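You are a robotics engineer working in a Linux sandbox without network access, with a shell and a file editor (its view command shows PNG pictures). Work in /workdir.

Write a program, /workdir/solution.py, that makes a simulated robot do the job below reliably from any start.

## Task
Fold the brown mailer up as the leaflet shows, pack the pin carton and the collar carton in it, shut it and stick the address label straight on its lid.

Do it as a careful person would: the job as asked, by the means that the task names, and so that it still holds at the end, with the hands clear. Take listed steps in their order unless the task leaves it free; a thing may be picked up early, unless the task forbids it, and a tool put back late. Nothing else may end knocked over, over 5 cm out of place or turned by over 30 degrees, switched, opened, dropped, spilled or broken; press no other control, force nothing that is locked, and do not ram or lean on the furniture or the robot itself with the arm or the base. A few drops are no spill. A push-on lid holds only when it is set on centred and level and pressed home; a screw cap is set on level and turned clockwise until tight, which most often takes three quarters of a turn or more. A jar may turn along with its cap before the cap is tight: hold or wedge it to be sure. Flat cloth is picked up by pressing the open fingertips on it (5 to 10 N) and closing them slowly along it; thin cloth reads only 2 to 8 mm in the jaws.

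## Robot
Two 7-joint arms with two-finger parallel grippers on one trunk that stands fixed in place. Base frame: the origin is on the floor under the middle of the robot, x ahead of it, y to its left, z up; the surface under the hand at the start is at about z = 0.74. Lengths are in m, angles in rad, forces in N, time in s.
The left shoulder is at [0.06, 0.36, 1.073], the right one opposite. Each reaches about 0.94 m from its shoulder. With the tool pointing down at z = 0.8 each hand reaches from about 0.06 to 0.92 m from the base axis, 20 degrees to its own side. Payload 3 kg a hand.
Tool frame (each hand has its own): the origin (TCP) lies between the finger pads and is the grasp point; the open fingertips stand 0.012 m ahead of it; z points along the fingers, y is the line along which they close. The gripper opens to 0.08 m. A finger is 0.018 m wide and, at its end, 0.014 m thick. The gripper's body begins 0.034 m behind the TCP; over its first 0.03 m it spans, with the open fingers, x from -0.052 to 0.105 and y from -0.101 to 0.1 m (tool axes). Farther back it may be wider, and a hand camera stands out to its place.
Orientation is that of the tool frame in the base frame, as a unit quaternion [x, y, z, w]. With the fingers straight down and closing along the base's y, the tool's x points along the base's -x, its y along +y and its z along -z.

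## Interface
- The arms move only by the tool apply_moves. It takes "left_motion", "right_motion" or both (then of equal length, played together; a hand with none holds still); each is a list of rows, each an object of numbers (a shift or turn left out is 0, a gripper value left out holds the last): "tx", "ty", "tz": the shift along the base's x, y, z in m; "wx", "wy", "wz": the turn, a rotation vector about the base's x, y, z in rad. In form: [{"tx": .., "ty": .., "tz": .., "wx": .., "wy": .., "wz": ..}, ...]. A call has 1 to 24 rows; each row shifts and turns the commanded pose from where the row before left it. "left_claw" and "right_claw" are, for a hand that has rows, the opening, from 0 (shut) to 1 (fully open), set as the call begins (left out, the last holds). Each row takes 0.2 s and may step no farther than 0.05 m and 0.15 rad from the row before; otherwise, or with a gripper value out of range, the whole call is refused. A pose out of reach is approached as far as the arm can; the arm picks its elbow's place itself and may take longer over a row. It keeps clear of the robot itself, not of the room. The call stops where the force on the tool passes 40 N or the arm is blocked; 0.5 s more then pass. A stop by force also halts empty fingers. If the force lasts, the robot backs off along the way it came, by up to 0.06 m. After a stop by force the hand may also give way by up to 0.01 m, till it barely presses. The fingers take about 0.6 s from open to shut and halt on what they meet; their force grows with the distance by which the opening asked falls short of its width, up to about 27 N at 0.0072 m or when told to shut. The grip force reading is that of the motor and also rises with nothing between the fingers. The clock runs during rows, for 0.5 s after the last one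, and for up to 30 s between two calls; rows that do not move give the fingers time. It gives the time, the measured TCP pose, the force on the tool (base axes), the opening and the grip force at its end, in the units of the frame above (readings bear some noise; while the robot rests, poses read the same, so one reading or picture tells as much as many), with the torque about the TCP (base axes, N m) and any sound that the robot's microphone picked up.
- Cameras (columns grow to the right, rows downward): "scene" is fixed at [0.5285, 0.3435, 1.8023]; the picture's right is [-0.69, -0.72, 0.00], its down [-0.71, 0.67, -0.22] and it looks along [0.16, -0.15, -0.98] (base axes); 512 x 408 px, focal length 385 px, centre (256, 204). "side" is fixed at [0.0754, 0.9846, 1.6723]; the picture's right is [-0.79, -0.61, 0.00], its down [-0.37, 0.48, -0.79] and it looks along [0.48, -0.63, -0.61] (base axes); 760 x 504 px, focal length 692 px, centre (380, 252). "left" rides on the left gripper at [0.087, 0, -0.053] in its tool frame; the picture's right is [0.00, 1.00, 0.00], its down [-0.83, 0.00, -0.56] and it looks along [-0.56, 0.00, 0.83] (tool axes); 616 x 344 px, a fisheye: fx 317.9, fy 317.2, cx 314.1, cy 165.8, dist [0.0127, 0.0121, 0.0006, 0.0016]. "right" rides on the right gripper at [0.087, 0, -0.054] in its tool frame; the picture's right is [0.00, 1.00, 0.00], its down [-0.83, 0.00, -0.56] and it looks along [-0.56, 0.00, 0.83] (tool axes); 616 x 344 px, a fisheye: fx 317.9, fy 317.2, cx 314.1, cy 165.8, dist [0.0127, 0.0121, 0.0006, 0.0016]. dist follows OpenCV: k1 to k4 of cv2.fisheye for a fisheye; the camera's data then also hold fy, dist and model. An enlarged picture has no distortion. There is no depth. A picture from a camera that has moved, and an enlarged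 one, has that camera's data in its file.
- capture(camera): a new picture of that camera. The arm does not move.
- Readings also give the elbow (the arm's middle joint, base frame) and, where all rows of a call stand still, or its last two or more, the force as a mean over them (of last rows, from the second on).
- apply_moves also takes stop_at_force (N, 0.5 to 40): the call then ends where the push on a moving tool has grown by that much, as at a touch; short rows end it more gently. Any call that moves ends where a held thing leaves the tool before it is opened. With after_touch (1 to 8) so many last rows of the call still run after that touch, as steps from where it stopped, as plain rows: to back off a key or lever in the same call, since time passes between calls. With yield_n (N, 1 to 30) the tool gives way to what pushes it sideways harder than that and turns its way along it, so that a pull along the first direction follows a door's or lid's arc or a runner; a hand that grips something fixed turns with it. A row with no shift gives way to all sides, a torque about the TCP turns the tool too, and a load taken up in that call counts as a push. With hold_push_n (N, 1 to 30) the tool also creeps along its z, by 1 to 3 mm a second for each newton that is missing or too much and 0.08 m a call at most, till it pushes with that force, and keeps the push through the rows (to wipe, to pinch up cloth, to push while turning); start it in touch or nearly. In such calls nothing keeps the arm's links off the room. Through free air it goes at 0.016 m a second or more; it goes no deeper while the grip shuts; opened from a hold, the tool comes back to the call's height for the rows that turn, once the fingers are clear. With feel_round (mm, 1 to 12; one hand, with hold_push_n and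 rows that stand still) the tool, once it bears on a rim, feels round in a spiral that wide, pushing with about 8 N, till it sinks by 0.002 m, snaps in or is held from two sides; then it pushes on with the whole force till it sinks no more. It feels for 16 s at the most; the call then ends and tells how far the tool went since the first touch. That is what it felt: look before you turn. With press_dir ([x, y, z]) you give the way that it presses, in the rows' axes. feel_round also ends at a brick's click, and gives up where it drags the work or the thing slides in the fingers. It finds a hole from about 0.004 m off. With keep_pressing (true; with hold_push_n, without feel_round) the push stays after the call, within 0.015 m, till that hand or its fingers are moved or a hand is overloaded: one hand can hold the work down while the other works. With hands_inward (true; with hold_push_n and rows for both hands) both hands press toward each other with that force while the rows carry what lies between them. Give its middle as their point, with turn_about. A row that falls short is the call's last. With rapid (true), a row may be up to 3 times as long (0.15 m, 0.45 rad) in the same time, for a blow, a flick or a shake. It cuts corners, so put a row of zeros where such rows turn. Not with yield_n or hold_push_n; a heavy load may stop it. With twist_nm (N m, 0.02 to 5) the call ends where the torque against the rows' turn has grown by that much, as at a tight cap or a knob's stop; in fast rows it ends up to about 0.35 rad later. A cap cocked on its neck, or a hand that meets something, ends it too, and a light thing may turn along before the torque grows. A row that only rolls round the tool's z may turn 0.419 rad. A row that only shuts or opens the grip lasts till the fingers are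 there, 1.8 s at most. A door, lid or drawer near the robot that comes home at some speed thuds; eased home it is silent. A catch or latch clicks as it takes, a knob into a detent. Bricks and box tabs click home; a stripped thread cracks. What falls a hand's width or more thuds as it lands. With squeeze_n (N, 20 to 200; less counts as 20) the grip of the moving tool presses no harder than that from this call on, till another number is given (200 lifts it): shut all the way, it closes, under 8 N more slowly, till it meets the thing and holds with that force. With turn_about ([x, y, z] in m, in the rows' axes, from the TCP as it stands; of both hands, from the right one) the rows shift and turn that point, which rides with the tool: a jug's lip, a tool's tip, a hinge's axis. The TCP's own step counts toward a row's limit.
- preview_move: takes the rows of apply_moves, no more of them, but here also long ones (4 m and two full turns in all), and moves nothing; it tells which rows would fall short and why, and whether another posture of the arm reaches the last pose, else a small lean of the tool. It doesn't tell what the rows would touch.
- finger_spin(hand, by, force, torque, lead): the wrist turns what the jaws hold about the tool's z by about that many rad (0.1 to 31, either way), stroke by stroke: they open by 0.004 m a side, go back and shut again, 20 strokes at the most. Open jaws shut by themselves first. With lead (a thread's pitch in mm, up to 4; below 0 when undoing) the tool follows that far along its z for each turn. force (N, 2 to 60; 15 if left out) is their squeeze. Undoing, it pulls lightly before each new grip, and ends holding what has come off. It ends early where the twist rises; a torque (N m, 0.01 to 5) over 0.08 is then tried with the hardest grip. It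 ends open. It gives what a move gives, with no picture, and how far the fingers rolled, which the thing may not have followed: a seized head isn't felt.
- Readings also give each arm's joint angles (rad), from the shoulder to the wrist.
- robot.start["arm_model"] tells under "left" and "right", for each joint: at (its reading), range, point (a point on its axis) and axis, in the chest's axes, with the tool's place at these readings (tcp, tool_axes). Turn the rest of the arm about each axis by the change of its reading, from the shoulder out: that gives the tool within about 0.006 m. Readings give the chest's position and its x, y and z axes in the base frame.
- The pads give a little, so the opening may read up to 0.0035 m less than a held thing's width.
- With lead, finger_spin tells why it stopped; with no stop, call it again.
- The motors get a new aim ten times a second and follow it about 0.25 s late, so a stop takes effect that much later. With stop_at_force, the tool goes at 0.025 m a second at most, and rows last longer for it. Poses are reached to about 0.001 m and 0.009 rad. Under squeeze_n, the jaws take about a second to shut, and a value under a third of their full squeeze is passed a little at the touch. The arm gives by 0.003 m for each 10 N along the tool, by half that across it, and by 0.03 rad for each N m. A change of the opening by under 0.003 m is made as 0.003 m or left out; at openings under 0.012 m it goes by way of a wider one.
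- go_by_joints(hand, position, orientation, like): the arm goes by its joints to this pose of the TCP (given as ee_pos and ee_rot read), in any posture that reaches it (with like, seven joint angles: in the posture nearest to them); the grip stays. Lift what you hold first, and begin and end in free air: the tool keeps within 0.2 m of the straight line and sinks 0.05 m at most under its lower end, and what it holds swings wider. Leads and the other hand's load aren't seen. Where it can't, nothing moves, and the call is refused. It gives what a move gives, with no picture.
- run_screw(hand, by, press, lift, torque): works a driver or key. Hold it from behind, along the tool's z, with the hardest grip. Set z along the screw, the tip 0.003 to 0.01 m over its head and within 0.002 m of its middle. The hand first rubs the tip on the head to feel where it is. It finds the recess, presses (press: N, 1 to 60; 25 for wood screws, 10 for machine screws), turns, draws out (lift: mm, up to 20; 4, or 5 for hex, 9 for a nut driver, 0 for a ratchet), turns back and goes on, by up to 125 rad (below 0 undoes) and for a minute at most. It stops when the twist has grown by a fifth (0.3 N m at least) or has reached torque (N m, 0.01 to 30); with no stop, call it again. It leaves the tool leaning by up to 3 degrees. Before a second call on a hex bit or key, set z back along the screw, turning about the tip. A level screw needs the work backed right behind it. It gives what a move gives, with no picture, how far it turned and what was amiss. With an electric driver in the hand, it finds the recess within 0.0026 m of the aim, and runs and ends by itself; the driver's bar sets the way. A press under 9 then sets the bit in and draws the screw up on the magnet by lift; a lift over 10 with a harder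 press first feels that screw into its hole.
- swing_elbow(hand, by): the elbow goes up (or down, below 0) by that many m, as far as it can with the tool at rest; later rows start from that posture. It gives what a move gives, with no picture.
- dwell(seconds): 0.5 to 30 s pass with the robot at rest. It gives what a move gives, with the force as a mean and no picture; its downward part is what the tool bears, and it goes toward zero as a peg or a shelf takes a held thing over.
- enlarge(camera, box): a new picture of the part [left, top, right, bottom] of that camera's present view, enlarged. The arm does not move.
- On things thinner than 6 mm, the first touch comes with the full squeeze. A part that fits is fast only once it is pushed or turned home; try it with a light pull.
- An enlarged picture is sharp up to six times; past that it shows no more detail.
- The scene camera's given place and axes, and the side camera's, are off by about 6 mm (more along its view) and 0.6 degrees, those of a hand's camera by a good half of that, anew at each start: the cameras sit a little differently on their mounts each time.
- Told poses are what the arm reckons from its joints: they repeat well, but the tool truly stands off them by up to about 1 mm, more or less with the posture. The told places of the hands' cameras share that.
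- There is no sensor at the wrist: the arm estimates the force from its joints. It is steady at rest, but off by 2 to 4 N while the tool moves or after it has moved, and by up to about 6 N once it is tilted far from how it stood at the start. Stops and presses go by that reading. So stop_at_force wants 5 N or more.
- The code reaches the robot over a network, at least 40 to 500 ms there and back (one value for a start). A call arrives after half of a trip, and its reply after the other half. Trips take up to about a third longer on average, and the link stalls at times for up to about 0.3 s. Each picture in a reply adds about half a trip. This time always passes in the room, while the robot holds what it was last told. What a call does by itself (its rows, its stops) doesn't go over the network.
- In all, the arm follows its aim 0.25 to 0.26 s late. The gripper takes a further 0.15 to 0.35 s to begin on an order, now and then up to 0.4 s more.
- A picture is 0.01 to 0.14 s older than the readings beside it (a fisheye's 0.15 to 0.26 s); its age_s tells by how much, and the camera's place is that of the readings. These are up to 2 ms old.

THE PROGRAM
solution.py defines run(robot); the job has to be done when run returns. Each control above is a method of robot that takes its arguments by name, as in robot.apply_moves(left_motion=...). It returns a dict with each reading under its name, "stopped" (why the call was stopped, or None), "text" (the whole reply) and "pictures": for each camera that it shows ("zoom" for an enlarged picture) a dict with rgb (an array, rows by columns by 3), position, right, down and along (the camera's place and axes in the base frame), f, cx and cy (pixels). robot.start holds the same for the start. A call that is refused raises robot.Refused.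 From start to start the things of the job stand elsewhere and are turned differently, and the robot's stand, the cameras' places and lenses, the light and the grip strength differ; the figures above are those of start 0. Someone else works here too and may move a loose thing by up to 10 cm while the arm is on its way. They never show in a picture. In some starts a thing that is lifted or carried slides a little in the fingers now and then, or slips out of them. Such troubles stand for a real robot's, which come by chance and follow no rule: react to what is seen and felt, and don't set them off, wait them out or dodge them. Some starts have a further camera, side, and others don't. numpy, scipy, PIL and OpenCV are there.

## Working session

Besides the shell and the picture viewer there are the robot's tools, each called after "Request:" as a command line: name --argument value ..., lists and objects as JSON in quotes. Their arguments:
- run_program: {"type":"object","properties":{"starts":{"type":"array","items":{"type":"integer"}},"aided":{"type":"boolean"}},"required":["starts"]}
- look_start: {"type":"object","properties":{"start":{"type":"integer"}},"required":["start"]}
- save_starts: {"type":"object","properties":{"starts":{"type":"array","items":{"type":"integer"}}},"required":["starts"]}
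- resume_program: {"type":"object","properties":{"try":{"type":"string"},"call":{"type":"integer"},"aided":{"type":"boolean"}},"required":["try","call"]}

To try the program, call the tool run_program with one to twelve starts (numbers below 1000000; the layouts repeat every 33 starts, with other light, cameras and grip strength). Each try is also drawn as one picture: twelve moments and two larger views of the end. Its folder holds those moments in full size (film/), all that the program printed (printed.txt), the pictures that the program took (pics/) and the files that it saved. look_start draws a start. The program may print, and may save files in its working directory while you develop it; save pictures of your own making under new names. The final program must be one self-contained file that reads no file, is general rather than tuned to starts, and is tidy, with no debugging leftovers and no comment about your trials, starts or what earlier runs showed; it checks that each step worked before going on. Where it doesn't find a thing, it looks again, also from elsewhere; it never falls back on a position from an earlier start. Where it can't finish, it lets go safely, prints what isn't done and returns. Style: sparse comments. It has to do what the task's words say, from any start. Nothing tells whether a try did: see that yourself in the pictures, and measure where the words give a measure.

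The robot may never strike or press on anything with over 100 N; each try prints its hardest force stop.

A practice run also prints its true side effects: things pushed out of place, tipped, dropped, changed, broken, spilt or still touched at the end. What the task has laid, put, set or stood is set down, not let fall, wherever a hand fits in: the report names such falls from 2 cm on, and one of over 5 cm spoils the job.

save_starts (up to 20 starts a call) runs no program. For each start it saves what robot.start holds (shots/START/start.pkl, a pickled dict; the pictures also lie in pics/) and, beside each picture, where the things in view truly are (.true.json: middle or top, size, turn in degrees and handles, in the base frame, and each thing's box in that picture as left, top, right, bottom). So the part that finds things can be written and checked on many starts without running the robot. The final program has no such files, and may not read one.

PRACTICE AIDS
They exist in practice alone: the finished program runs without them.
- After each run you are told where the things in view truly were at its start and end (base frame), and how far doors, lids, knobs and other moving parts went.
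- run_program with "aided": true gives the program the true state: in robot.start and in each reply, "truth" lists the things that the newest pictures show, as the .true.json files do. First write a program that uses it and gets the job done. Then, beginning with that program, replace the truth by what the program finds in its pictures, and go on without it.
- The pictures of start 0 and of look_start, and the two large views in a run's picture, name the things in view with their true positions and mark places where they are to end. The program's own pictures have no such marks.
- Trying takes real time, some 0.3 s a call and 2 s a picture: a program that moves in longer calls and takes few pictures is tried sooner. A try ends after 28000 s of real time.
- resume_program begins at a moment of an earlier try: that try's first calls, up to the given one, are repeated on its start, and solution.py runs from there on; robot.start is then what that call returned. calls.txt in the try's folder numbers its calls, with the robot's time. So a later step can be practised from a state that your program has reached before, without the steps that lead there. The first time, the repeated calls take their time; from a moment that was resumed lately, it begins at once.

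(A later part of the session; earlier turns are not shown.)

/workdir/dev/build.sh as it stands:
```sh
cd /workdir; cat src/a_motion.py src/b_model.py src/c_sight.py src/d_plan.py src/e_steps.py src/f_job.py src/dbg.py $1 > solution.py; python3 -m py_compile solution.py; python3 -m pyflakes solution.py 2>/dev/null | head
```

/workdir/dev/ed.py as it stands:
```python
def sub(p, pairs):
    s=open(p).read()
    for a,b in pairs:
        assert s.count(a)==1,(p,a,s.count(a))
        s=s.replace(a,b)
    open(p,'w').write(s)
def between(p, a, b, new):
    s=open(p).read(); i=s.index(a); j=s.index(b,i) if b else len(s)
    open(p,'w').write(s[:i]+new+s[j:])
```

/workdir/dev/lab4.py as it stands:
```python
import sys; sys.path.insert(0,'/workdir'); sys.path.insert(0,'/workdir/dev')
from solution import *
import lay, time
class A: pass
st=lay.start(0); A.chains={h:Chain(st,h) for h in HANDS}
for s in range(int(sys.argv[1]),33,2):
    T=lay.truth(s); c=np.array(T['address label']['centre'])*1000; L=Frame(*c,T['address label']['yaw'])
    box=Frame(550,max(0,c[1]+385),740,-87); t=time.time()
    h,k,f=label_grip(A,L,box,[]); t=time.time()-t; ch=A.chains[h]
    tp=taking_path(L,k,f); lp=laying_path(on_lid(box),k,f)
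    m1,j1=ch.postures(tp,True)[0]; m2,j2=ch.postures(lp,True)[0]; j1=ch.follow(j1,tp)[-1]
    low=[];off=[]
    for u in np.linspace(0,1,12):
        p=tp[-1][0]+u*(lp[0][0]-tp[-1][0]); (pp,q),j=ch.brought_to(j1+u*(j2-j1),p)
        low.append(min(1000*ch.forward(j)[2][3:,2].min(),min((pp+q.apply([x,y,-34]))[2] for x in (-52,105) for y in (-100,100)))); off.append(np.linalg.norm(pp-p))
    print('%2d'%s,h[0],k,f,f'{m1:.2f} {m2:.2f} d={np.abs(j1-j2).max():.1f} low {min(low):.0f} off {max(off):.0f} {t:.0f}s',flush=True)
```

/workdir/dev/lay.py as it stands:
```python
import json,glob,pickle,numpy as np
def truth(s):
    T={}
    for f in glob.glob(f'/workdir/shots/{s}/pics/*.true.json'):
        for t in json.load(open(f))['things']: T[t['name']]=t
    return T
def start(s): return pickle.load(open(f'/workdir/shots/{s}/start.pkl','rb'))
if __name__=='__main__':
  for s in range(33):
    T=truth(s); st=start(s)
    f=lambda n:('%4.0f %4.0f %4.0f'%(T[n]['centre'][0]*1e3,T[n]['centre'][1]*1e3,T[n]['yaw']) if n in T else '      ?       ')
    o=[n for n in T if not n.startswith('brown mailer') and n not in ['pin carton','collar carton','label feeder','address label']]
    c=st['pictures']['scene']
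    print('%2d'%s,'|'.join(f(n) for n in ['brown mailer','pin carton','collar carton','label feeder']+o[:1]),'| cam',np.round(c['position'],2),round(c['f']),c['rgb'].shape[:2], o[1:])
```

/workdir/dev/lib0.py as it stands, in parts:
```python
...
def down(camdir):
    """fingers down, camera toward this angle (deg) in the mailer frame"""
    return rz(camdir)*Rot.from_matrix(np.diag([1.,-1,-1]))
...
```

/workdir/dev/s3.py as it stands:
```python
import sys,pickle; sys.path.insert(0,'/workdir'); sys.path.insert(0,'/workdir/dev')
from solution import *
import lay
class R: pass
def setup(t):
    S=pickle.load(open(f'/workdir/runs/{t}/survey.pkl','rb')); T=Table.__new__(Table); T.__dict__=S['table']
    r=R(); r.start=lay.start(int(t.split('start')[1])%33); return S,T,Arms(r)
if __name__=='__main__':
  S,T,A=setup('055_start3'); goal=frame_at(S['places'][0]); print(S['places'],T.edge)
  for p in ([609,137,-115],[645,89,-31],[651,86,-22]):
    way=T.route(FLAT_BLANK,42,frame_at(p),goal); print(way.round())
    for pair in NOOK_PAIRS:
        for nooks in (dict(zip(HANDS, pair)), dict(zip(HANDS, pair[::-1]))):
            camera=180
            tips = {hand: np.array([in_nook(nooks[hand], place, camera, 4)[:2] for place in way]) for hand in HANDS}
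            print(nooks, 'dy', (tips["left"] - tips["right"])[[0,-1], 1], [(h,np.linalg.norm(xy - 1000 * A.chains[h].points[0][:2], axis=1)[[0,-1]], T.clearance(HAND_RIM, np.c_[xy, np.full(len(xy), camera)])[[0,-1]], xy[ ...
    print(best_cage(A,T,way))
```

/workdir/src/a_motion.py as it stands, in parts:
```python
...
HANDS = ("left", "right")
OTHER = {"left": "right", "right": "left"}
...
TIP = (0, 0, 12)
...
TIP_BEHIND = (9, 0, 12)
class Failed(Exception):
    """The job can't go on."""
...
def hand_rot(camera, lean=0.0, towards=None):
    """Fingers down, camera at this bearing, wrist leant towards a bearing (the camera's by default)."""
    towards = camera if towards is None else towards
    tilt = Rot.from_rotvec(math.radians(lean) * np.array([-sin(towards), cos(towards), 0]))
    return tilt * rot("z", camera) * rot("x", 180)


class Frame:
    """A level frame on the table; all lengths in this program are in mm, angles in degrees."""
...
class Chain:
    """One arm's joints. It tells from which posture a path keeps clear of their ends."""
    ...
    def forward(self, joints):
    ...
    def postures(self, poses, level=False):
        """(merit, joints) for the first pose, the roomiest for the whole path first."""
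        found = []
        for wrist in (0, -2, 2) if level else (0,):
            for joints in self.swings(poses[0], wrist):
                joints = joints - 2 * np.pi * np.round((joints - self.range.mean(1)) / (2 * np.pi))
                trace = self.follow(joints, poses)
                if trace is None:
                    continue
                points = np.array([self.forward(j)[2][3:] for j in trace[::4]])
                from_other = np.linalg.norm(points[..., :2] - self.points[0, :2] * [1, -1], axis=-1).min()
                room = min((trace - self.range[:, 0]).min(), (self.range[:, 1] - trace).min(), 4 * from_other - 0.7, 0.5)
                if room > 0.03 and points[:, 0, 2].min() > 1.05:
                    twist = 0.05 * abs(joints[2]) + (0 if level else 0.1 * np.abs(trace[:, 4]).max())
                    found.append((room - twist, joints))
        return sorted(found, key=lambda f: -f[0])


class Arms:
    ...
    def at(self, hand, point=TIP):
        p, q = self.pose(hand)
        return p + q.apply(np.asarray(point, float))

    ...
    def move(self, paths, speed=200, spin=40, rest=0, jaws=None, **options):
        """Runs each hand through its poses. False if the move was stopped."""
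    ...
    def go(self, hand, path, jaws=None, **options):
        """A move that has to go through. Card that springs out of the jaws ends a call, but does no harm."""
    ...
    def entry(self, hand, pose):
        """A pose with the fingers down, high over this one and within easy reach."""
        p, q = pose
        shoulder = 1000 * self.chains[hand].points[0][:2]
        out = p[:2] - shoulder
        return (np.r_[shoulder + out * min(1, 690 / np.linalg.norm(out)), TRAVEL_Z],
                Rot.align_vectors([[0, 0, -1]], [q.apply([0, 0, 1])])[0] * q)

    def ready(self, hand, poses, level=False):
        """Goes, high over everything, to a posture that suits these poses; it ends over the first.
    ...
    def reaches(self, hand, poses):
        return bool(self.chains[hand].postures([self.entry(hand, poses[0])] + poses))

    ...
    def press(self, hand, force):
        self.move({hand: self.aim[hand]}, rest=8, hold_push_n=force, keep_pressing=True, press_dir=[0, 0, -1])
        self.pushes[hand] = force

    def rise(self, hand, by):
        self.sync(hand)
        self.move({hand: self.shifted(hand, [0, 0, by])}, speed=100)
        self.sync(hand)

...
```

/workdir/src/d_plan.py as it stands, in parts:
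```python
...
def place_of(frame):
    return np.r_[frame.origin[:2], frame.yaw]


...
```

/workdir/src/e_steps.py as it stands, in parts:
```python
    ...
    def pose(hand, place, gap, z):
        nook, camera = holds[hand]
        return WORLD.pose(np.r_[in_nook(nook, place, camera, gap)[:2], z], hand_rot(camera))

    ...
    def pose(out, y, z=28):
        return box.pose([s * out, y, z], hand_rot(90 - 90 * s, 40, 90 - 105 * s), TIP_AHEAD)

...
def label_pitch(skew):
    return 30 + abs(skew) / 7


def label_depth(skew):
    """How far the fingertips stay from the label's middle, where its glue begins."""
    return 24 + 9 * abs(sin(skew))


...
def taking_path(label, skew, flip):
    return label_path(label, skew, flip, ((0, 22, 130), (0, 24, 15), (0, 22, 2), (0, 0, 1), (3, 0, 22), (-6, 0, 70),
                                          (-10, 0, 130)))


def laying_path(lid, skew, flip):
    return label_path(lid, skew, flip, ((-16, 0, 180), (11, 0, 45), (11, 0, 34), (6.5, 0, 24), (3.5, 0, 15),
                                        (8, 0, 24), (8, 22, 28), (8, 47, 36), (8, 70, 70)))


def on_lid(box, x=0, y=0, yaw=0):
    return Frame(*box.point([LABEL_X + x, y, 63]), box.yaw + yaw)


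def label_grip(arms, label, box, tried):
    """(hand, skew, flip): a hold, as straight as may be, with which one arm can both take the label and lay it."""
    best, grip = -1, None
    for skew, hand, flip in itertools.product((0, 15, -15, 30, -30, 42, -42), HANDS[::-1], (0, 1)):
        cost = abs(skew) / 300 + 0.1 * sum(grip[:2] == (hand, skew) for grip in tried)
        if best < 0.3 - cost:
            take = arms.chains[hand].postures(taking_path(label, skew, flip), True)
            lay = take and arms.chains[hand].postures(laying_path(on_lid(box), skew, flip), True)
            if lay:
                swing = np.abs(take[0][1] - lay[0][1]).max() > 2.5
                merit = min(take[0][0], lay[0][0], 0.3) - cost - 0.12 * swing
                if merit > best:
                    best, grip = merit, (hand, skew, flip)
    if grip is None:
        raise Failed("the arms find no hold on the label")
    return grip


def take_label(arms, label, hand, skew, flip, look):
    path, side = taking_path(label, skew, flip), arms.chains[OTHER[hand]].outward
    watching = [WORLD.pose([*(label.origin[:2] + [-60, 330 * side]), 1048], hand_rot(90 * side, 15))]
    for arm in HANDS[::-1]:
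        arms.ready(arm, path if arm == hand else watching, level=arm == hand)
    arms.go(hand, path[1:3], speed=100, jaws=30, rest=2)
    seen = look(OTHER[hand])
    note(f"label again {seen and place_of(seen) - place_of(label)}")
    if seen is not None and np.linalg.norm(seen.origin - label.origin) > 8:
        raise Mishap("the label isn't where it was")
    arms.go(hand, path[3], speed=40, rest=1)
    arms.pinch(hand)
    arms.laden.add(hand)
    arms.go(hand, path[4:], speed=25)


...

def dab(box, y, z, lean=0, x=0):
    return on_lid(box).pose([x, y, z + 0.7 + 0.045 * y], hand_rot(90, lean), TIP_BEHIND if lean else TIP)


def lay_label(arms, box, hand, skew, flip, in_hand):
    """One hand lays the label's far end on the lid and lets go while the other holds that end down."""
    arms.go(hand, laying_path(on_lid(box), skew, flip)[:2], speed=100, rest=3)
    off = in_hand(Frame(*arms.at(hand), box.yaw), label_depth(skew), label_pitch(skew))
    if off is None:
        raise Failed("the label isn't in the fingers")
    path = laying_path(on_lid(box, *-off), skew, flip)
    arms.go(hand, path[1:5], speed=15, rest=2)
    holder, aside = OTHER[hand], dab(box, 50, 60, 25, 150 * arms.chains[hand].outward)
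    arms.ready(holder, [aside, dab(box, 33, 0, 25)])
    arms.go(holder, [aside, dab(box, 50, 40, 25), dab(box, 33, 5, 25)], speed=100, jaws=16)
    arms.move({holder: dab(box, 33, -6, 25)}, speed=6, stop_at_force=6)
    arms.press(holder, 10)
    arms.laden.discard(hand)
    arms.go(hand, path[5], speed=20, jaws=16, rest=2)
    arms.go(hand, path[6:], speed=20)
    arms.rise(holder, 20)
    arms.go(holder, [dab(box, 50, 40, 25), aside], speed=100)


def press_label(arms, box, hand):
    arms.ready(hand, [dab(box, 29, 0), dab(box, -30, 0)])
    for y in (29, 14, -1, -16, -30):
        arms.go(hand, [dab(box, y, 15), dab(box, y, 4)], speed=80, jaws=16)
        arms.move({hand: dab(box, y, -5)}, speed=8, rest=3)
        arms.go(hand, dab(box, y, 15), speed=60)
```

Request:
run_program --starts '[1,16,22,28]' --aided true

```text
start 1: the program ran to its end; ended at 134 s after 72 calls; force stops 0; side effects: pk label is still touched; picture: runs/058_start1/film.png
truly, at the start (base frame, m): brown mailer middle [0.5, -0.035, 0.741], turned 119.0 degrees; pin carton middle [0.412, 0.279, 0.75], turned -164.0 degrees; brown mailer inside top [0.497, -0.037, 0.743], turned 119.0 degrees; collar carton middle [0.696, 0.303, 0.749], turned -18.0 degrees; address label middle [0.436, -0.372, 0.815], turned -86.0 degrees; brown mailer left wall top middle [0.575, -0.171, 0.741], turned to -0.0 degrees (shut 90.0, open 0.0); brown mailer left inner wall middle [0.592, -0.2, 0.741], turned to -0.0 degrees (shut 90.0, open 0.0); brown mailer left outer wall middle [0.558, -0.14, 0.741], turned to -0.0 degrees (shut 90.0, open 0.0); brown mailer left back ear middle [0.481, -0.169, 0.741], turned to 0.0 degrees (shut 90.0, open 0.0); brown mailer left front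 ear middle [0.624, -0.09, 0.741], turned to -0.0 degrees (shut 90.0, open 0.0); label feeder middle [0.481, -0.369, 0.777], turned -86.0 degrees; brown mailer left lid wing middle [0.405, -0.202, 0.741], turned to 0.0 degrees (shut 90.0, open 0.0); brown mailer back wall middle [0.428, -0.075, 0.741], turned to -0.0 degrees (shut 90.0, open 0.0); brown mailer front wall middle [0.573, 0.005, 0.741], turned to 0.0 degrees (shut 90.0, open 0.0); brown mailer right front ear middle [0.52, 0.099, 0.741], turned to -0.0 degrees (shut 90.0, open 0.0); brown mailer lid middle [0.356, -0.115, 0.741], turned to -0.0 degrees (shut 90.0, open 0.0)
truly, at the end (base frame, m): brown mailer middle [0.5, -0.035, 0.741], turned 119.0 degrees; pin carton middle [0.412, 0.279, 0.75], turned -164.0 degrees; brown mailer inside top [0.497, -0.037, 0.743], turned 119.0 degrees; collar carton middle [0.696, 0.303, 0.749], turned -18.0 degrees; address label middle [0.396, -0.524, 1.025], turned 45.0 degrees; brown mailer right front ear middle [0.52, 0.099, 0.741], turned to -0.0 degrees (shut 90.0, open 0.0); brown mailer front wall middle [0.573, 0.005, 0.741], turned to 0.0 degrees (shut 90.0, open 0.0); brown mailer right wall top middle [0.425, 0.101, 0.741], turned to -0.0 degrees (shut 90.0, open 0.0); brown mailer right outer wall middle [0.442, 0.07, 0.741], turned to -0.0 degrees (shut 90.0, open 0.0); brown mailer right inner wall middle [0.409, 0.13, 0.741], turned to -0.0 degrees (shut 90.0, open 0.0); leaflet middle [0.854, -0.003, 0.873], turned -95.0 degrees; brown mailer right back ear middle [0.377, 0.02, 0.741], turned to 0.0 degrees (shut 90.0, open 0.0); brown mailer left front ear middle [0.624, -0.09, 0.741], turned to -0.0 degrees (shut 90.0, open 0.0); label feeder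 middle [0.481, -0.369, 0.777], turned -86.0 degrees; brown mailer back wall middle [0.428, -0.075, 0.741], turned to -0.0 degrees (shut 90.0, open 0.0); brown mailer left outer wall middle [0.558, -0.14, 0.741], turned to -0.0 degrees (shut 90.0, open 0.0)
truly, parts that move: brown mailer left wall top turns from 90 (shut) to 0 (open) degrees: -0 at the start, -0 to -0 on the way, -0 at the end; brown mailer left inner wall turns from 90 (shut) to 0 (open) degrees: -0 at the start, -0 to -0 on the way, -0 at the end; brown mailer left outer wall turns from 90 (shut) to 0 (open) degrees: -0 at the start, -0 to -0 on the way, -0 at the end; brown mailer left back ear turns from 90 (shut) to 0 (open) degrees: 0 at the start, 0 to 0 on the way, 0 at the end; brown mailer left front ear turns from 90 (shut) to 0 (open) degrees: -0 at the start, -0 to -0 on the way, -0 at the end; brown mailer left lid wing turns from 90 (shut) to 0 (open) degrees: 0 at the start, 0 to 0 on the way, 0 at the end; brown mailer back wall turns from 90 (shut) to 0 (open) degrees: -0 at the start, -0 to -0 on the way, -0 at the end; brown mailer front wall turns from 90 (shut) to 0 (open) degrees: 0 at the start, 0 to 0 on the way, 0 at the end

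start 16: the program ran to its end; ended at 93 s after 47 calls; force stops 0; side effects: pk label is still touched; picture: runs/058_start16/film.png
truly, at the start (base frame, m): brown mailer middle [0.489, 0.067, 0.741], turned -105.0 degrees; pin carton middle [0.475, 0.474, 0.75], turned -140.0 degrees; brown mailer inside top [0.493, 0.066, 0.743], turned -105.0 degrees; collar carton middle [0.687, 0.289, 0.749], turned -47.0 degrees; address label middle [0.484, -0.216, 0.815], turned -73.0 degrees; label feeder middle [0.527, -0.203, 0.777], turned -73.0 degrees; brown mailer right back ear middle [0.539, -0.058, 0.741], turned to 0.0 degrees (shut 90.0, open 0.0); brown mailer right lid wing middle [0.621, -0.073, 0.741], turned to 0.0 degrees (shut 90.0, open 0.0); brown mailer right wall top middle [0.448, -0.082, 0.741], turned to -0.0 degrees (shut 90.0, open 0.0); brown mailer right outer wall middle [0.457, -0.049, 0.741], turned to -0.0 degrees (shut 90.0, open 0.0); brown mailer right inner wall middle [0.439, -0.115, 0.741], turned to -0.0 degrees (shut 90.0, open 0.0); brown mailer back wall middle [0.569, 0.045, 0.741], turned to -0.0 degrees (shut 90.0, open 0.0); brown mailer lid middle [0.647, 0.024, 0.741], turned to -0.0 degrees (shut 90.0, open 0.0); brown mailer left inner wall middle [0.539, 0.249, 0.741], turned to -0.0 degrees (shut 90.0, open 0.0); brown mailer tuck flap middle [0.722, 0.003, 0.741], turned to -0.0 degrees (shut 90.0, open 0.0); brown mailer left wall top middle [0.53, 0.217, 0.741], turned to -0.0 degrees (shut 90.0, open 0.0)
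truly, at the end (base frame, m): brown mailer middle [0.489, 0.067, 0.741], turned -105.0 degrees; pin carton middle [0.475, 0.474, 0.75], turned -140.0 degrees; brown mailer inside top [0.493, 0.066, 0.743], turned -105.0 degrees; collar carton middle [0.687, 0.289, 0.749], turned -47.0 degrees; address label middle [0.528, 0.192, 0.835], turned -87.0 degrees; brown mailer left outer wall middle [0.52, 0.183, 0.741], turned to -0.0 degrees (shut 90.0, open 0.0); brown mailer left wall top middle [0.53, 0.217, 0.741], turned to -0.0 degrees (shut 90.0, open 0.0); brown mailer left front ear middle [0.439, 0.192, 0.741], turned to -0.0 degrees (shut 90.0, open 0.0); brown mailer left inner wall middle [0.539, 0.249, 0.741], turned to -0.0 degrees (shut 90.0, open 0.0); brown mailer left back ear middle [0.596, 0.149, 0.741], turned to 0.0 degrees (shut 90.0, open 0.0); brown mailer front wall middle [0.409, 0.089, 0.741], turned to 0.0 degrees (shut 90.0, open 0.0); brown mailer back wall middle [0.569, 0.045, 0.741], turned to -0.0 degrees (shut 90.0, open 0.0); brown mailer left lid wing middle [0.674, 0.12, 0.741], turned to 0.0 degrees (shut 90.0, open 0.0); brown mailer lid middle [0.647, 0.024, 0.741], turned to -0.0 degrees (shut 90.0, open 0.0); brown mailer right front ear middle [0.382, -0.015, 0.741], turned to -0.0 degrees (shut 90.0, open 0.0); brown mailer right outer wall middle [0.457, -0.049, 0.741], turned to -0.0 degrees (shut 90.0, open 0.0)
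truly, parts that move: brown mailer right back ear turns from 90 (shut) to 0 (open) degrees: 0 at the start, 0 to 0 on the way, 0 at the end; brown mailer right lid wing turns from 90 (shut) to 0 (open) degrees: 0 at the start, 0 to 0 on the way, 0 at the end; brown mailer right wall top turns from 90 (shut) to 0 (open) degrees: -0 at the start, -0 to -0 on the way, -0 at the end; brown mailer right outer wall turns from 90 (shut) to 0 (open) degrees: -0 at the start, -0 to -0 on the way, -0 at the end; brown mailer right inner wall turns from 90 (shut) to 0 (open) degrees: -0 at the start, -0 to -0 on the way, -0 at the end; brown mailer back wall turns from 90 (shut) to 0 (open) degrees: -0 at the start, -0 to -0 on the way, -0 at the end; brown mailer lid turns from 90 (shut) to 0 (open) degrees: -0 at the start, -0 to -0 on the way, -0 at the end; brown mailer left inner wall turns from 90 (shut) to 0 (open) degrees: -0 at the start, -0 to -0 on the way, -0 at the end

start 22: the program ran to its end; ended at 109 s after 52 calls; force stops 0; side effects: pk label is still touched; picture: runs/058_start22/film.png
truly, at the start (base frame, m): brown mailer middle [0.638, 0.187, 0.741], turned -35.0 degrees; pin carton middle [0.531, 0.405, 0.75], turned -151.0 degrees; brown mailer inside top [0.64, 0.19, 0.743], turned -35.0 degrees; collar carton middle [0.796, 0.471, 0.749], turned -180.0 degrees; address label middle [0.608, -0.156, 0.815], turned -75.0 degrees; brown mailer left inner wall middle [0.484, 0.296, 0.741], turned to -0.0 degrees (shut 90.0, open 0.0); brown mailer left wall top middle [0.512, 0.276, 0.741], turned to -0.0 degrees (shut 90.0, open 0.0); brown mailer left back ear middle [0.597, 0.315, 0.741], turned to 0.0 degrees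 (shut 90.0, open 0.0); brown mailer left outer wall middle [0.54, 0.256, 0.741], turned to -0.0 degrees (shut 90.0, open 0.0); brown mailer left lid wing middle [0.651, 0.379, 0.741], turned to 0.0 degrees (shut 90.0, open 0.0); brown mailer left front ear middle [0.503, 0.182, 0.741], turned to -0.0 degrees (shut 90.0, open 0.0); brown mailer back wall middle [0.686, 0.255, 0.741], turned to -0.0 degrees (shut 90.0, open 0.0); brown mailer lid middle [0.733, 0.321, 0.741], turned to -0.0 degrees (shut 90.0, open 0.0); brown mailer tuck flap middle [0.778, 0.384, 0.741], turned to -0.0 degrees (shut 90.0, open 0.0); brown mailer front wall middle [0.59, 0.119, 0.741], turned to 0.0 degrees (shut 90.0, open 0.0); label feeder middle [0.652, -0.144, 0.777], turned -75.0 degrees
truly, at the end (base frame, m): brown mailer middle [0.638, 0.187, 0.741], turned -35.0 degrees; pin carton middle [0.531, 0.405, 0.75], turned -151.0 degrees; brown mailer inside top [0.64, 0.19, 0.743], turned -35.0 degrees; collar carton middle [0.796, 0.471, 0.749], turned -180.0 degrees; address label middle [0.386, -0.534, 1.019], turned -135.0 degrees; brown mailer left back ear middle [0.597, 0.315, 0.741], turned to 0.0 degrees (shut 90.0, open 0.0); brown mailer left lid wing middle [0.651, 0.379, 0.741], turned to 0.0 degrees (shut 90.0, open 0.0); brown mailer left wall top middle [0.512, 0.276, 0.741], turned to -0.0 degrees (shut 90.0, open 0.0); brown mailer left outer wall middle [0.54, 0.256, 0.741], turned to -0.0 degrees (shut 90.0, open 0.0); brown mailer left inner wall middle [0.484, 0.296, 0.741], turned to -0.0 degrees (shut 90.0, open 0.0); brown mailer back wall middle [0.686, 0.255, 0.741], turned to -0.0 degrees (shut 90.0, open 0.0); brown mailer lid middle [0.733, 0.321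, 0.741], turned to -0.0 degrees (shut 90.0, open 0.0); brown mailer left front ear middle [0.503, 0.182, 0.741], turned to -0.0 degrees (shut 90.0, open 0.0); brown mailer tuck flap middle [0.778, 0.384, 0.741], turned to -0.0 degrees (shut 90.0, open 0.0); brown mailer front wall middle [0.59, 0.119, 0.741], turned to 0.0 degrees (shut 90.0, open 0.0); brown mailer right back ear middle [0.773, 0.191, 0.741], turned to 0.0 degrees (shut 90.0, open 0.0)
truly, parts that move: brown mailer left inner wall turns from 90 (shut) to 0 (open) degrees: -0 at the start, -0 to -0 on the way, -0 at the end; brown mailer left wall top turns from 90 (shut) to 0 (open) degrees: -0 at the start, -0 to -0 on the way, -0 at the end; brown mailer left back ear turns from 90 (shut) to 0 (open) degrees: 0 at the start, 0 to 0 on the way, 0 at the end; brown mailer left outer wall turns from 90 (shut) to 0 (open) degrees: -0 at the start, -0 to -0 on the way, -0 at the end; brown mailer left lid wing turns from 90 (shut) to 0 (open) degrees: 0 at the start, 0 to 0 on the way, 0 at the end; brown mailer left front ear turns from 90 (shut) to 0 (open) degrees: -0 at the start, -0 to -0 on the way, -0 at the end; brown mailer back wall turns from 90 (shut) to 0 (open) degrees: -0 at the start, -0 to -0 on the way, -0 at the end; brown mailer lid turns from 90 (shut) to 0 (open) degrees: -0 at the start, -0 to -0 on the way, -0 at the end

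start 28: the program ran to its end; ended at 85 s after 54 calls; force stops 0; side effects: pk label is still touched; picture: runs/058_start28/film.png
truly, at the start (base frame, m): brown mailer middle [0.579, -0.011, 0.741], turned -34.0 degrees; pin carton middle [0.591, 0.329, 0.75], turned 95.0 degrees; brown mailer inside top [0.581, -0.008, 0.743], turned -34.0 degrees; collar carton middle [0.555, 0.467, 0.749], turned 70.0 degrees; address label middle [0.515, -0.244, 0.815], turned -102.0 degrees; label feeder middle [0.559, -0.253, 0.777], turned -102.0 degrees; brown mailer right front ear middle [0.622, -0.139, 0.741], turned to -0.0 degrees (shut 90.0, open 0.0); brown mailer front wall middle [0.533, -0.079, 0.741], turned to 0.0 degrees (shut 90.0, open 0.0); brown mailer right outer wall middle [0.678, -0.078, 0.741], turned to -0.0 degrees (shut 90.0, open 0.0); brown mailer right wall top middle [0.707, -0.098, 0.741], turned to -0.0 degrees (shut 90.0, open 0.0); brown mailer right inner wall middle [0.735, -0.117, 0.741], turned to -0.0 degrees (shut 90.0, open 0.0); brown mailer left lid wing middle [0.589, 0.181, 0.741], turned to 0.0 degrees (shut 90.0, open 0.0); brown mailer left back ear middle [0.536, 0.117, 0.741], turned to 0.0 degrees (shut 90.0, open 0.0); brown mailer left front ear middle [0.444, -0.018, 0.741], turned to -0.0 degrees (shut 90.0, open 0.0); brown mailer left inner wall middle [0.423, 0.095, 0.741], turned to -0.0 degrees (shut 90.0, open 0.0); brown mailer right back ear middle [0.714, -0.004, 0.741], turned to 0.0 degrees (shut 90.0, open 0.0)
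truly, at the end (base frame, m): brown mailer middle [0.579, -0.011, 0.741], turned -34.0 degrees; pin carton middle [0.591, 0.329, 0.75], turned 95.0 degrees; brown mailer inside top [0.581, -0.008, 0.743], turned -34.0 degrees; collar carton middle [0.555, 0.467, 0.749], turned 70.0 degrees; address label middle [0.56, 0.16, 0.833], turned -88.0 degrees; brown mailer left back ear middle [0.536, 0.117, 0.741], turned to 0.0 degrees (shut 90.0, open 0.0); brown mailer left lid wing middle [0.589, 0.181, 0.741], turned to 0.0 degrees (shut 90.0, open 0.0); brown mailer left wall top middle [0.451, 0.076, 0.741], turned to -0.0 degrees (shut 90.0, open 0.0); brown mailer left outer wall middle [0.48, 0.057, 0.741], turned to -0.0 degrees (shut 90.0, open 0.0); brown mailer left inner wall middle [0.423, 0.095, 0.741], turned to -0.0 degrees (shut 90.0, open 0.0); brown mailer back wall middle [0.626, 0.058, 0.741], turned to -0.0 degrees (shut 90.0, open 0.0); brown mailer lid middle [0.672, 0.125, 0.741], turned to -0.0 degrees (shut 90.0, open 0.0); brown mailer tuck flap middle [0.715, 0.189, 0.741], turned to -0.0 degrees (shut 90.0, open 0.0); brown mailer left front ear middle [0.444, -0.018, 0.741], turned to -0.0 degrees (shut 90.0, open 0.0); brown mailer front wall middle [0.533, -0.079, 0.741], turned to 0.0 degrees (shut 90.0, open 0.0); brown mailer right lid wing middle [0.754, 0.069, 0.741], turned to 0.0 degrees (shut 90.0, open 0.0)
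truly, parts that move: brown mailer right front ear turns from 90 (shut) to 0 (open) degrees: -0 at the start, -0 to -0 on the way, -0 at the end; brown mailer front wall turns from 90 (shut) to 0 (open) degrees: 0 at the start, 0 to 0 on the way, 0 at the end; brown mailer right outer wall turns from 90 (shut) to 0 (open) degrees: -0 at the start, -0 to -0 on the way, -0 at the end; brown mailer right wall top turns from 90 (shut) to 0 (open) degrees: -0 at the start, -0 to -0 on the way, -0 at the end; brown mailer right inner wall turns from 90 (shut) to 0 (open) degrees: -0 at the start, -0 to -0 on the way, -0 at the end; brown mailer left lid wing turns from 90 (shut) to 0 (open) degrees: 0 at the start, 0 to 0 on the way, 0 at the end; brown mailer left back ear turns from 90 (shut) to 0 (open) degrees: 0 at the start, 0 to 0 on the way, 0 at the end; brown mailer left front ear turns from 90 (shut) to 0 (open) degrees: -0 at the start, -0 to -0 on the way, -0 at the end
```

```bash
cd /workdir; for s in 1 16 22 28; do echo "== $s"; grep -v 'survey\|^\.$\|^ *$' runs/058_start$s/printed.txt | cut -c1-190 | uniq -f1 | head -24; done
```

```text
== 1
[31] label [ 437.1 -372.3  -86.2] err [ 1.1 -0.3 -0.2] grip ('right', -30, 0)
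[32]   REFUSED go_by_joints right [0.38, -0.36, 0.95] it found no way there; nothing moved
[35]   REFUSED go_by_joints right [0.44, -0.32, 1.02] it found no way there; nothing moved
[37]   REFUSED go_by_joints right [0.38, -0.36, 0.95] it found no way there; nothing moved
[39]   REFUSED go_by_joints right [0.4, -0.34, 0.97] it found no way there; nothing moved
[40]   REFUSED go_by_joints right [0.38, -0.36, 0.95] it found no way there; nothing moved
[43] take the label: the right arm can't reach its work
[45]   > ['withdraw'] right hand out of reach, approached as far as the arm can: row 2 (row 2: the arm would meet the robot's body; short by 0.01 m and 0.0 rad)
[52] label [ 437.  -372.2  -86.1] err [ 1.  -0.2 -0.1] grip ('right', 42, 1)
[56] label again [-0.2 -0.8 -1.5]
taken L 0.91 -0.19 -0.05 2.37 0.23 0.77 -0.86 R -0.57 -0.36 0.04 2.98 1.45 1.13 -0.54
carried L 0.54 0.01 -0.36 2.00 0.01 1.12 -1.35 R 0.78 0.07 -0.05 2.25 2.68 0.32 -0.74
[65] label in hand [ 1.   0.7  0.9 37.4] 360
[72] end t=134.2
== 16
[32] label [ 484.8 -215.8  -72.7] err [0.8 0.2 0.3] grip ('left', 0, 0)
[37] label again [-0.1  0.3  1.7]
taken L 1.21 0.64 0.00 1.62 -1.19 1.20 -2.54 R -0.50 -0.32 -0.07 2.43 0.22 1.18 -2.23
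carried L 0.31 -0.35 0.09 2.72 -2.10 0.43 -2.31 R 0.60 0.32 0.00 1.59 -0.00 1.23 -1.02
[46] label in hand [ 0.5 -2.3  0.3 32.4] 220
FAILED the right arm can't reach its work
[47] end t=92.8
== 22
[32] label [ 608.2 -156.3  -75. ] err [ 0.2 -0.3  0. ] grip ('right', -15, 0)
[36] label again [0.  1.8 0. ]
taken L 0.17 -0.10 0.11 2.24 0.32 0.95 -1.46 R 0.37 0.06 0.04 2.46 -2.28 0.52 0.86
carried L -0.03 -0.09 -0.09 2.12 -0.01 1.10 -1.63 R 1.12 0.49 0.02 1.69 -1.21 1.14 0.32
[45] label in hand [ 0.7  2.7  0.9 35.7] 415
[52] end t=109.1
== 28
[39] label [ 514.6 -242.3 -102.3] err [-0.4  1.7 -0.3] grip ('left', 0, 0)
[44] label again [ 0.4 -1.3  0.3]
taken L 1.00 0.52 0.06 1.83 -1.66 0.72 -2.54 R -0.52 -0.20 -0.06 2.30 0.22 1.19 -2.24
carried L 0.40 -0.23 0.05 2.61 -2.04 0.48 -2.34 R 0.53 0.36 0.01 1.54 -0.01 1.25 -1.08
[53] label in hand [ 1.9  0.3 -0.8 34.1] 415
FAILED the right arm can't reach its work
[54] end t=84.9
```

```bash
cd /workdir; cat > dev/lab6.py <<'E'
import sys; sys.path.insert(0,'/workdir/dev')
from s3 import *
r=R(); r.start=lay.start(16); A=Arms(r); print(A.chains['right'].range.round(2).tolist())
for hand in HANDS:
  c=A.chains[hand]
  for x,y in ((530,210),(530,0),(560,100),(590,260)):
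    box=Frame(x,y,740,-87); out=[]
    for cam in (60,75,90,105,120):
        f=lambda yy,z,lean,xx: on_lid(box).pose([xx,yy,z],hand_rot(cam,lean,90),TIP_BEHIND)
        o=[]
        for ps in ([f(50,60,25,150*-c.outward*-1),f(33,0,25,0)],[f(29,0,0,0),f(-30,0,0,0)]):
            P=c.postures([A.entry(hand,ps[0])]+ps); o.append(f'{P[0][0]:.2f}(j7 {P[0][1][6]:.1f})' if P else '-')
        out.append(f'{cam}: '+' '.join(o))
    print(hand,x,y,' | '.join(out))
E
python3 dev/lab6.py
```

```text
[[-2.86, 2.86], [-1.73, 1.73], [-2.86, 2.86], [0.1, 3.04], [-2.86, 2.86], [-0.58, 3.12], [-3.65, 2.08]]
left 530 210 60: 0.41(j7 -2.9) 0.34(j7 -3.3) | 75: 0.48(j7 -2.8) 0.49(j7 -3.0) | 90: 0.48(j7 -2.5) 0.49(j7 -2.8) | 105: 0.48(j7 -2.2) 0.49(j7 -2.5) | 120: 0.48(j7 -2.0) 0.49(j7 -2.2)
left 530 0 60: 0.48(j7 -2.8) 0.49(j7 -3.0) | 75: 0.48(j7 -2.5) 0.49(j7 -2.7) | 90: 0.44(j7 -2.2) 0.49(j7 -2.5) | 105: - 0.49(j7 -2.2) | 120: - 0.49(j7 -1.9)
left 560 100 60: 0.45(j7 -2.8) 0.49(j7 -3.1) | 75: 0.48(j7 -2.7) 0.49(j7 -2.9) | 90: 0.48(j7 -2.4) 0.50(j7 -2.6) | 105: 0.48(j7 -2.2) 0.50(j7 -2.3) | 120: 0.48(j7 -1.9) 0.50(j7 -2.1)
left 590 260 60: 0.39(j7 -2.9) 0.34(j7 -3.1) | 75: 0.47(j7 -2.9) 0.48(j7 -3.1) | 90: 0.49(j7 -2.6) 0.49(j7 -2.9) | 105: 0.49(j7 -2.4) 0.49(j7 -2.6) | 120: 0.49(j7 -2.1) 0.49(j7 -2.4)
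right 530 210 60: - 0.50(j7 -1.8) | 75: - 0.50(j7 -2.1) | 90: - 0.50(j7 -2.3) | 105: - 0.50(j7 -2.6) | 120: - 0.50(j7 -2.9)
right 530 0 60: 0.48(j7 -1.9) 0.50(j7 -2.1) | 75: 0.48(j7 -2.2) 0.50(j7 -2.3) | 90: 0.48(j7 -2.4) 0.50(j7 -2.6) | 105: 0.48(j7 -2.7) 0.50(j7 -2.8) | 120: 0.45(j7 -2.8) 0.50(j7 -3.1)
right 560 100 60: - 0.50(j7 -2.0) | 75: - 0.50(j7 -2.2) | 90: - 0.50(j7 -2.5) | 105: - 0.50(j7 -2.8) | 120: - 0.50(j7 -3.0)
right 590 260 60: - - | 75: - - | 90: - - | 105: - - | 120: - -
```

```bash
cd /workdir; python3 - <<'E'
import sys; sys.path.insert(0,'dev')
from ed import *
sub('src/a_motion.py',[('''                if room > 0.03 and points[:, 0, 2].min() > 1.05:
''','''                x, y, z = points[:, 0].T
                if room > 0.03 and z.min() > 1.05 and ((x > 0.06) | (abs(y) > 0.22)).all():  # the elbow clears the trunk
''')])
between('src/e_steps.py','def label_grip(','def take_label(','''def dab(box, y, z, lean=0, x=0):
    return on_lid(box).pose([x, y, z + 0.7 + 0.045 * y], hand_rot(90, lean), TIP_BEHIND if lean else TIP)


def holding_path(arms, box, hand):
    """The way in for the hand that holds the label's far end down."""
    return [dab(box, 50, 60, 25, -150 * arms.chains[hand].outward), dab(box, 50, 40, 25), dab(box, 33, 5, 25)]


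def label_grip(arms, label, box, tried):
    """(hand, skew, flip): a hold, as straight as may be, with which one arm can both take the label and lay it."""
    hands = [OTHER[hand] for hand in HANDS if arms.reaches(hand, holding_path(arms, box, hand))]
    best, grip = -1, None
    for skew, hand, flip in itertools.product((0, 15, -15, 30, -30, 42, -42), hands, (0, 1)):
        cost = abs(skew) / 300 + 0.1 * sum(earlier[:2] == (hand, skew) for earlier in tried)
        if best < 0.3 - cost:
            take = arms.chains[hand].postures(taking_path(label, skew, flip), True)
            lay = take and arms.chains[hand].postures(laying_path(on_lid(box), skew, flip), True)
            if lay:
                swing = np.abs(take[0][1] - lay[0][1]).max() > 2.5
                merit = min(take[0][0], lay[0][0], 0.3) - cost - 0.12 * swing
                if merit > best:
                    best, grip = merit, (hand, skew, flip)
    if grip is None:
        raise Failed("the arms find no hold on the label")
    return grip


''')
between('src/e_steps.py','''def dab(box, y, z, lean=0, x=0):
    return on_lid(box).pose([x, y, z + 0.7 + 0.045 * y], hand_rot(90, lean), TIP_BEHIND if lean else TIP)


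def lay_label(''','def press_label(','''def lay_label(arms, box, hand, skew, flip, in_hand):
    """One hand lays the label's far end on the lid and lets go while the other holds that end down."""
    arms.go(hand, laying_path(on_lid(box), skew, flip)[:2], speed=100, rest=3)
    off = in_hand(Frame(*arms.at(hand), box.yaw), label_depth(skew), label_pitch(skew))
    if off is None:
        raise Failed("the label isn't in the fingers")
    path, holder = laying_path(on_lid(box, *-off), skew, flip), OTHER[hand]
    way_in = holding_path(arms, box, holder)
    arms.ready(holder, way_in)
    arms.go(holder, way_in[0], jaws=16)
    arms.go(hand, path[1:5], speed=15, rest=2)
    arms.go(holder, way_in, speed=100)
    arms.move({holder: dab(box, 33, -6, 25)}, speed=6, stop_at_force=6)
    arms.press(holder, 10)
    arms.laden.discard(hand)
    arms.go(hand, path[5], speed=20, jaws=16, rest=2)
    arms.go(hand, path[6:], speed=20)
    arms.rise(holder, 20)
    arms.go(holder, way_in[1::-1], speed=100)


''')
sub('dev/lab4.py',[('class A: pass\nst=lay.start(0); A.chains={h:Chain(st,h) for h in HANDS}','class R: start=lay.start(0)\nA=Arms(R)'),('box=Frame(550,max(0,c[1]+385),740,-87)','box=Frame(float(sys.argv[2]),max(0,c[1]+float(sys.argv[3])),740,-87)')])
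E
grep -n "def dab" src/e_steps.py; bash dev/build.sh; (python3 dev/lab4.py 0 540 425 > /tmp/a.txt &  python3 dev/lab4.py 1 540 425 > /tmp/b.txt; wait); cat /tmp/a.txt /tmp/b.txt | sort -n
```

```text
515:def dab(box, y, z, lean=0, x=0):
 0 r 0 0 0.41 0.49 d=0.7 low 881 off 0 1s
 1 l -15 0 0.04 0.32 d=3.2 low 832 off 769 10s
 2 r 0 1 0.35 0.49 d=3.7 low 864 off 0 5s
 3 r -30 0 0.27 0.41 d=1.3 low 870 off 0 8s
 4 r -30 0 0.50 0.50 d=1.1 low 870 off 0 6s
 5 r 0 0 0.50 0.49 d=0.6 low 881 off 0 1s
 6 r -15 0 0.50 0.46 d=0.9 low 877 off 0 2s
 7 r -15 0 0.49 0.50 d=0.8 low 877 off 0 3s
 8 r -15 0 0.40 0.50 d=2.2 low 877 off 0 3s
 9 r -15 0 0.26 0.50 d=1.2 low 877 off 0 3s
10 r -15 0 0.49 0.49 d=0.8 low 877 off 0 2s
11 r -30 0 0.30 0.33 d=1.3 low 870 off 0 5s
12 l 0 0 0.50 0.34 d=1.2 low 881 off 0 2s
13 r 15 1 0.26 0.35 d=3.6 low 877 off 0 8s
14 r 0 0 0.36 0.49 d=0.8 low 881 off 0 1s
15 r -30 0 0.50 0.34 d=1.0 low 870 off 0 5s
16 r -15 0 0.13 0.45 d=1.2 low 877 off 0 7s
17 r -30 0 0.50 0.50 d=0.9 low 870 off 0 4s
18 r -30 0 0.38 0.50 d=1.1 low 870 off 0 6s
19 r -30 0 0.35 0.48 d=1.2 low 870 off 0 6s
20 r 0 1 0.45 0.50 d=3.7 low 873 off 0 6s
21 r -30 0 0.50 0.50 d=1.0 low 870 off 0 7s
22 r -15 0 0.38 0.30 d=1.1 low 877 off 0 2s
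23 r 0 0 0.44 0.50 d=0.8 low 881 off 0 1s
24 r -42 0 0.42 0.31 d=2.4 low 864 off 0 6s
25 r 0 0 0.45 0.50 d=0.8 low 881 off 0 1s
26 r -30 0 0.42 0.50 d=1.0 low 870 off 0 5s
27 r -15 0 0.46 0.50 d=1.0 low 877 off 0 3s
28 r -15 0 0.28 0.50 d=0.9 low 877 off 0 3s
29 r 0 0 0.50 0.49 d=0.8 low 881 off 0 1s
30 r -15 0 0.39 0.26 d=1.2 low 877 off 0 3s
31 r -30 0 0.42 0.50 d=1.1 low 870 off 0 5s
32 r 0 0 0.43 0.50 d=4.0 low 881 off 0 5s
```

```bash
cd /workdir; cat > dev/lab5.py <<'E'
import sys; sys.path.insert(0,'/workdir/dev')
from s3 import *
for a in sys.argv[1:]:
    s,bx,by=map(int,a.split(','))
    T=lay.truth(s); r=R(); r.start=lay.start(s); A=Arms(r); t=T['address label']
    L=Frame(t['centre'][0]*1000,t['centre'][1]*1000,815,t['yaw']); print(s,place_of(L)); box=Frame(bx,by,740,-88)
    for hand,skew,flip in itertools.product(HANDS,(0,15,-15,30,-30,42,-42,52,-52),(0,1)):
        c=A.chains[hand]; path=taking_path(L,skew,flip); P=c.postures(path,True)
        if P:
            pts=c.forward(P[0][1])[2]; Q=c.postures(laying_path(on_lid(box),skew,flip),True)
            print('  ',hand[0],skew,flip,f'room {P[0][0]:.2f} n={len(P)}',np.round(P[0][1],2).tolist(),(1000*pts[3]).round(),(1000*pts[5]).round(), Q and (round(Q[0][0],2), np.abs(Q[0][1]-P[0][1]).max().round(1)))
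E
python3 dev/lab5.py 1,544,62 16,524,208 | sed 's/np.float64//g'
```

```text
1 [ 436. -372.  -86.]
   l -15 0 room 0.04 n=6 [-2.53, -1.09, -2.08, 1.45, -2.05, 1.39, -2.64] [ 264.  131. 1184.] [ 239. -248. 1083.] ((0.26), (3.1))
   l -15 1 room 0.04 n=6 [-2.54, -1.09, -2.07, 1.45, -2.05, 1.39, 0.5] [ 264.  131. 1183.] [ 239. -248. 1083.] ((0.26), (3.1))
   l -30 0 room 0.17 n=3 [-1.46, -0.78, 2.5, 1.59, -1.32, 0.29, -2.35] [  81.   87. 1251.] [ 281. -208. 1086.] []
   l -30 1 room 0.17 n=3 [-1.46, -0.78, 2.5, 1.59, -1.32, 0.29, 0.79] [  81.   87. 1251.] [ 281. -208. 1086.] []
   l -42 0 room 0.21 n=5 [-1.36, -0.91, 2.26, 1.46, -2.05, -0.01, -1.47] [  64.   72. 1226.] [ 294. -227. 1115.] ((0.04), (4.8))
   l -42 1 room 0.13 n=5 [-1.48, -0.81, 2.45, 1.51, -2.02, 0.1, 1.49] [  87.   85. 1246.] [ 302. -215. 1109.] []
   l -52 0 room -0.02 n=7 [-2.43, -0.72, -2.65, 1.63, -2.54, 0.46, -1.83] [ 232.  159. 1264.] [ 336. -175. 1084.] ((0.3), (5.0))
   l -52 1 room -0.02 n=3 [-2.42, -0.72, -2.65, 1.63, -2.54, 0.46, 1.32] [ 232.  159. 1264.] [ 336. -175. 1084.] ((0.11), (5.2))
   r 15 0 room 0.02 n=5 [0.64, -0.9, -1.18, 2.93, 2.74, 0.05, 1.11] [ -76. -557. 1295.] [ 267. -484. 1119.] ((0.38), (4.9))
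   r 15 1 room 0.02 n=5 [0.64, -0.9, -1.18, 2.93, 2.74, 0.05, -2.03] [ -76. -557. 1295.] [ 267. -484. 1119.] ((0.38), (4.9))
   r 42 1 room 0.05 n=28 [-0.62, -0.35, 0.02, 2.97, 1.39, 1.16, -0.54] [  35. -340. 1398.] [ 252. -490. 1107.] []
   r 52 0 room 0.00 n=10 [0.6, -0.81, -1.38, 2.94, 0.6, 0.71, -3.24] [ -75. -549. 1302.] [ 245. -522. 1076.] ((0.08), (5.2))
   r 52 1 room 0.15 n=51 [-0.66, -0.2, -0.0, 2.85, 1.23, 1.31, -0.53] [  75. -371. 1399.] [ 274. -527. 1099.] ((0.24), (1.3))
16 [ 484. -216.  -73.]
   l 0 0 room 0.31 n=16 [1.25, 0.64, -0.03, 1.62, -1.16, 1.21, -2.54] [ 142.  119. 1278.] [ 261. -208. 1098.] ((0.2), (1.1))
   l 0 1 room 0.31 n=16 [1.25, 0.64, -0.03, 1.63, -1.16, 1.21, 0.6] [ 142.  120. 1278.] [ 261. -208. 1098.] ((0.2), (1.1))
   l 15 0 room 0.20 n=18 [1.18, 0.83, 0.11, 1.28, -1.04, 1.55, -2.68] [ 161.   89. 1225.] [ 267. -268. 1101.] ((0.3), (1.5))
   l 15 1 room 0.20 n=18 [1.18, 0.83, 0.11, 1.28, -1.04, 1.55, 0.46] [ 161.   89. 1226.] [ 266. -268. 1102.] ((0.3), (1.5))
   l -15 0 room 0.48 n=16 [1.28, 0.5, -0.12, 1.86, -1.37, 0.88, -2.38] [ 134.  149. 1311.] [ 275. -150. 1100.] []
   l -15 1 room 0.48 n=16 [1.28, 0.5, -0.12, 1.86, -1.37, 0.88, 0.76] [ 134.  149. 1311.] [ 275. -150. 1100.] []
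   l -30 0 room 0.34 n=8 [-1.35, -0.56, 2.34, 1.97, -1.55, 0.37, -2.06] [  71.  135. 1310.] [ 301. -108. 1104.] ((0.05), (4.2))
   l -30 1 room 0.34 n=8 [-1.35, -0.56, 2.34, 1.97, -1.55, 0.37, 1.08] [  71.  135. 1310.] [ 301. -108. 1104.] []
   l -42 0 room 0.26 n=7 [-1.33, -0.58, 2.28, 1.94, -2.18, 0.26, -1.45] [  68.  133. 1307.] [ 312. -108. 1116.] ((0.16), (4.4))
   l -42 1 room 0.09 n=7 [-1.51, -0.49, 2.49, 1.98, -2.16, 0.35, 1.57] [  98.  152. 1322.] [ 316.  -98. 1112.] ((0.15), (4.9))
   l -52 0 room 0.17 n=13 [1.1, 0.38, -0.09, 2.03, -2.57, 0.51, -1.39] [ 154.  190. 1336.] [ 327.  -75. 1103.] ((0.32), (5.0))
   l -52 1 room 0.17 n=8 [1.1, 0.38, -0.09, 2.03, -2.57, 0.51, 1.75] [ 154.  190. 1336.] [ 327.  -75. 1103.] ((0.32), (5.0))
   r 15 0 room 0.12 n=9 [0.66, -0.38, -0.43, 2.88, 2.6, 0.41, 1.92] [  43. -417. 1394.] [ 312. -303. 1132.] ((0.5), (4.4))
   r 15 1 room 0.13 n=23 [0.29, -0.36, -0.01, 2.9, 2.52, 0.49, -1.02] [  27. -370. 1398.] [ 301. -291. 1127.] ((0.5), (4.3))
   r -15 0 room 0.13 n=32 [0.4, -0.36, 0.0, 2.91, -2.38, 0.53, 0.95] [  29. -373. 1398.] [ 289. -262. 1125.] ((0.39), (1.2))
   r -15 1 room 0.13 n=32 [0.4, -0.36, 0.0, 2.91, -2.38, 0.53, -2.2] [  29. -373. 1398.] [ 289. -262. 1125.] ((0.39), (1.2))
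   r 30 0 room 0.26 n=10 [1.41, -0.94, -1.41, 2.69, 2.51, -0.02, 1.39] [ 100. -618. 1270.] [ 380. -388. 1119.] ((0.24), (4.8))
   r 30 1 room 0.26 n=40 [1.41, -0.94, -1.41, 2.69, 2.51, -0.02, -1.75] [ 100. -618. 1270.] [ 381. -388. 1119.] ((0.24), (4.8))
   r -30 0 room 0.15 n=38 [0.52, -0.31, 0.07, 2.9, -1.86, 0.78, 0.64] [  42. -364. 1399.] [ 272. -219. 1115.] ((0.23), (1.4))
   r -30 1 room 0.15 n=38 [0.52, -0.31, 0.07, 2.9, -1.86, 0.78, -2.5] [  42. -364. 1399.] [ 272. -219. 1115.] ((0.23), (1.4))
   r 42 0 room 0.00 n=3 [1.28, -1.04, -1.41, 2.95, 0.79, 0.08, -3.24] [  62. -638. 1245.] [ 302. -372. 1082.] []
   r 42 1 room 0.19 n=51 [0.01, -0.23, -0.06, 2.85, 1.66, 0.98, -0.54] [  69. -365. 1399.] [ 331. -373. 1107.] []
   r -42 0 room 0.21 n=39 [0.68, -0.2, 0.06, 2.82, -1.58, 1.03, 0.53] [  72. -345. 1399.] [ 269. -172. 1107.] ((0.19), (1.6))
   r -42 1 room 0.21 n=39 [0.68, -0.2, 0.06, 2.82, -1.58, 1.03, -2.61] [  72. -345. 1399.] [ 269. -172. 1107.] ((0.19), (1.6))
   r 52 0 room 0.09 n=3 [1.27, -0.95, -1.5, 2.85, 0.68, 0.39, -3.19] [  65. -626. 1262.] [ 328. -406. 1072.] []
   r 52 1 room 0.26 n=51 [-0.11, -0.11, -0.04, 2.76, 1.48, 1.18, -0.49] [ 107. -368. 1396.] [ 358. -403. 1096.] []
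   r -52 0 room 0.30 n=34 [0.79, -0.08, 0.03, 2.72, -1.41, 1.22, 0.49] [  99. -317. 1394.] [ 274. -131. 1096.] []
   r -52 1 room 0.30 n=34 [0.79, -0.08, 0.03, 2.72, -1.41, 1.22, -2.65] [  99. -317. 1394.] [ 274. -131. 1096.] []
```

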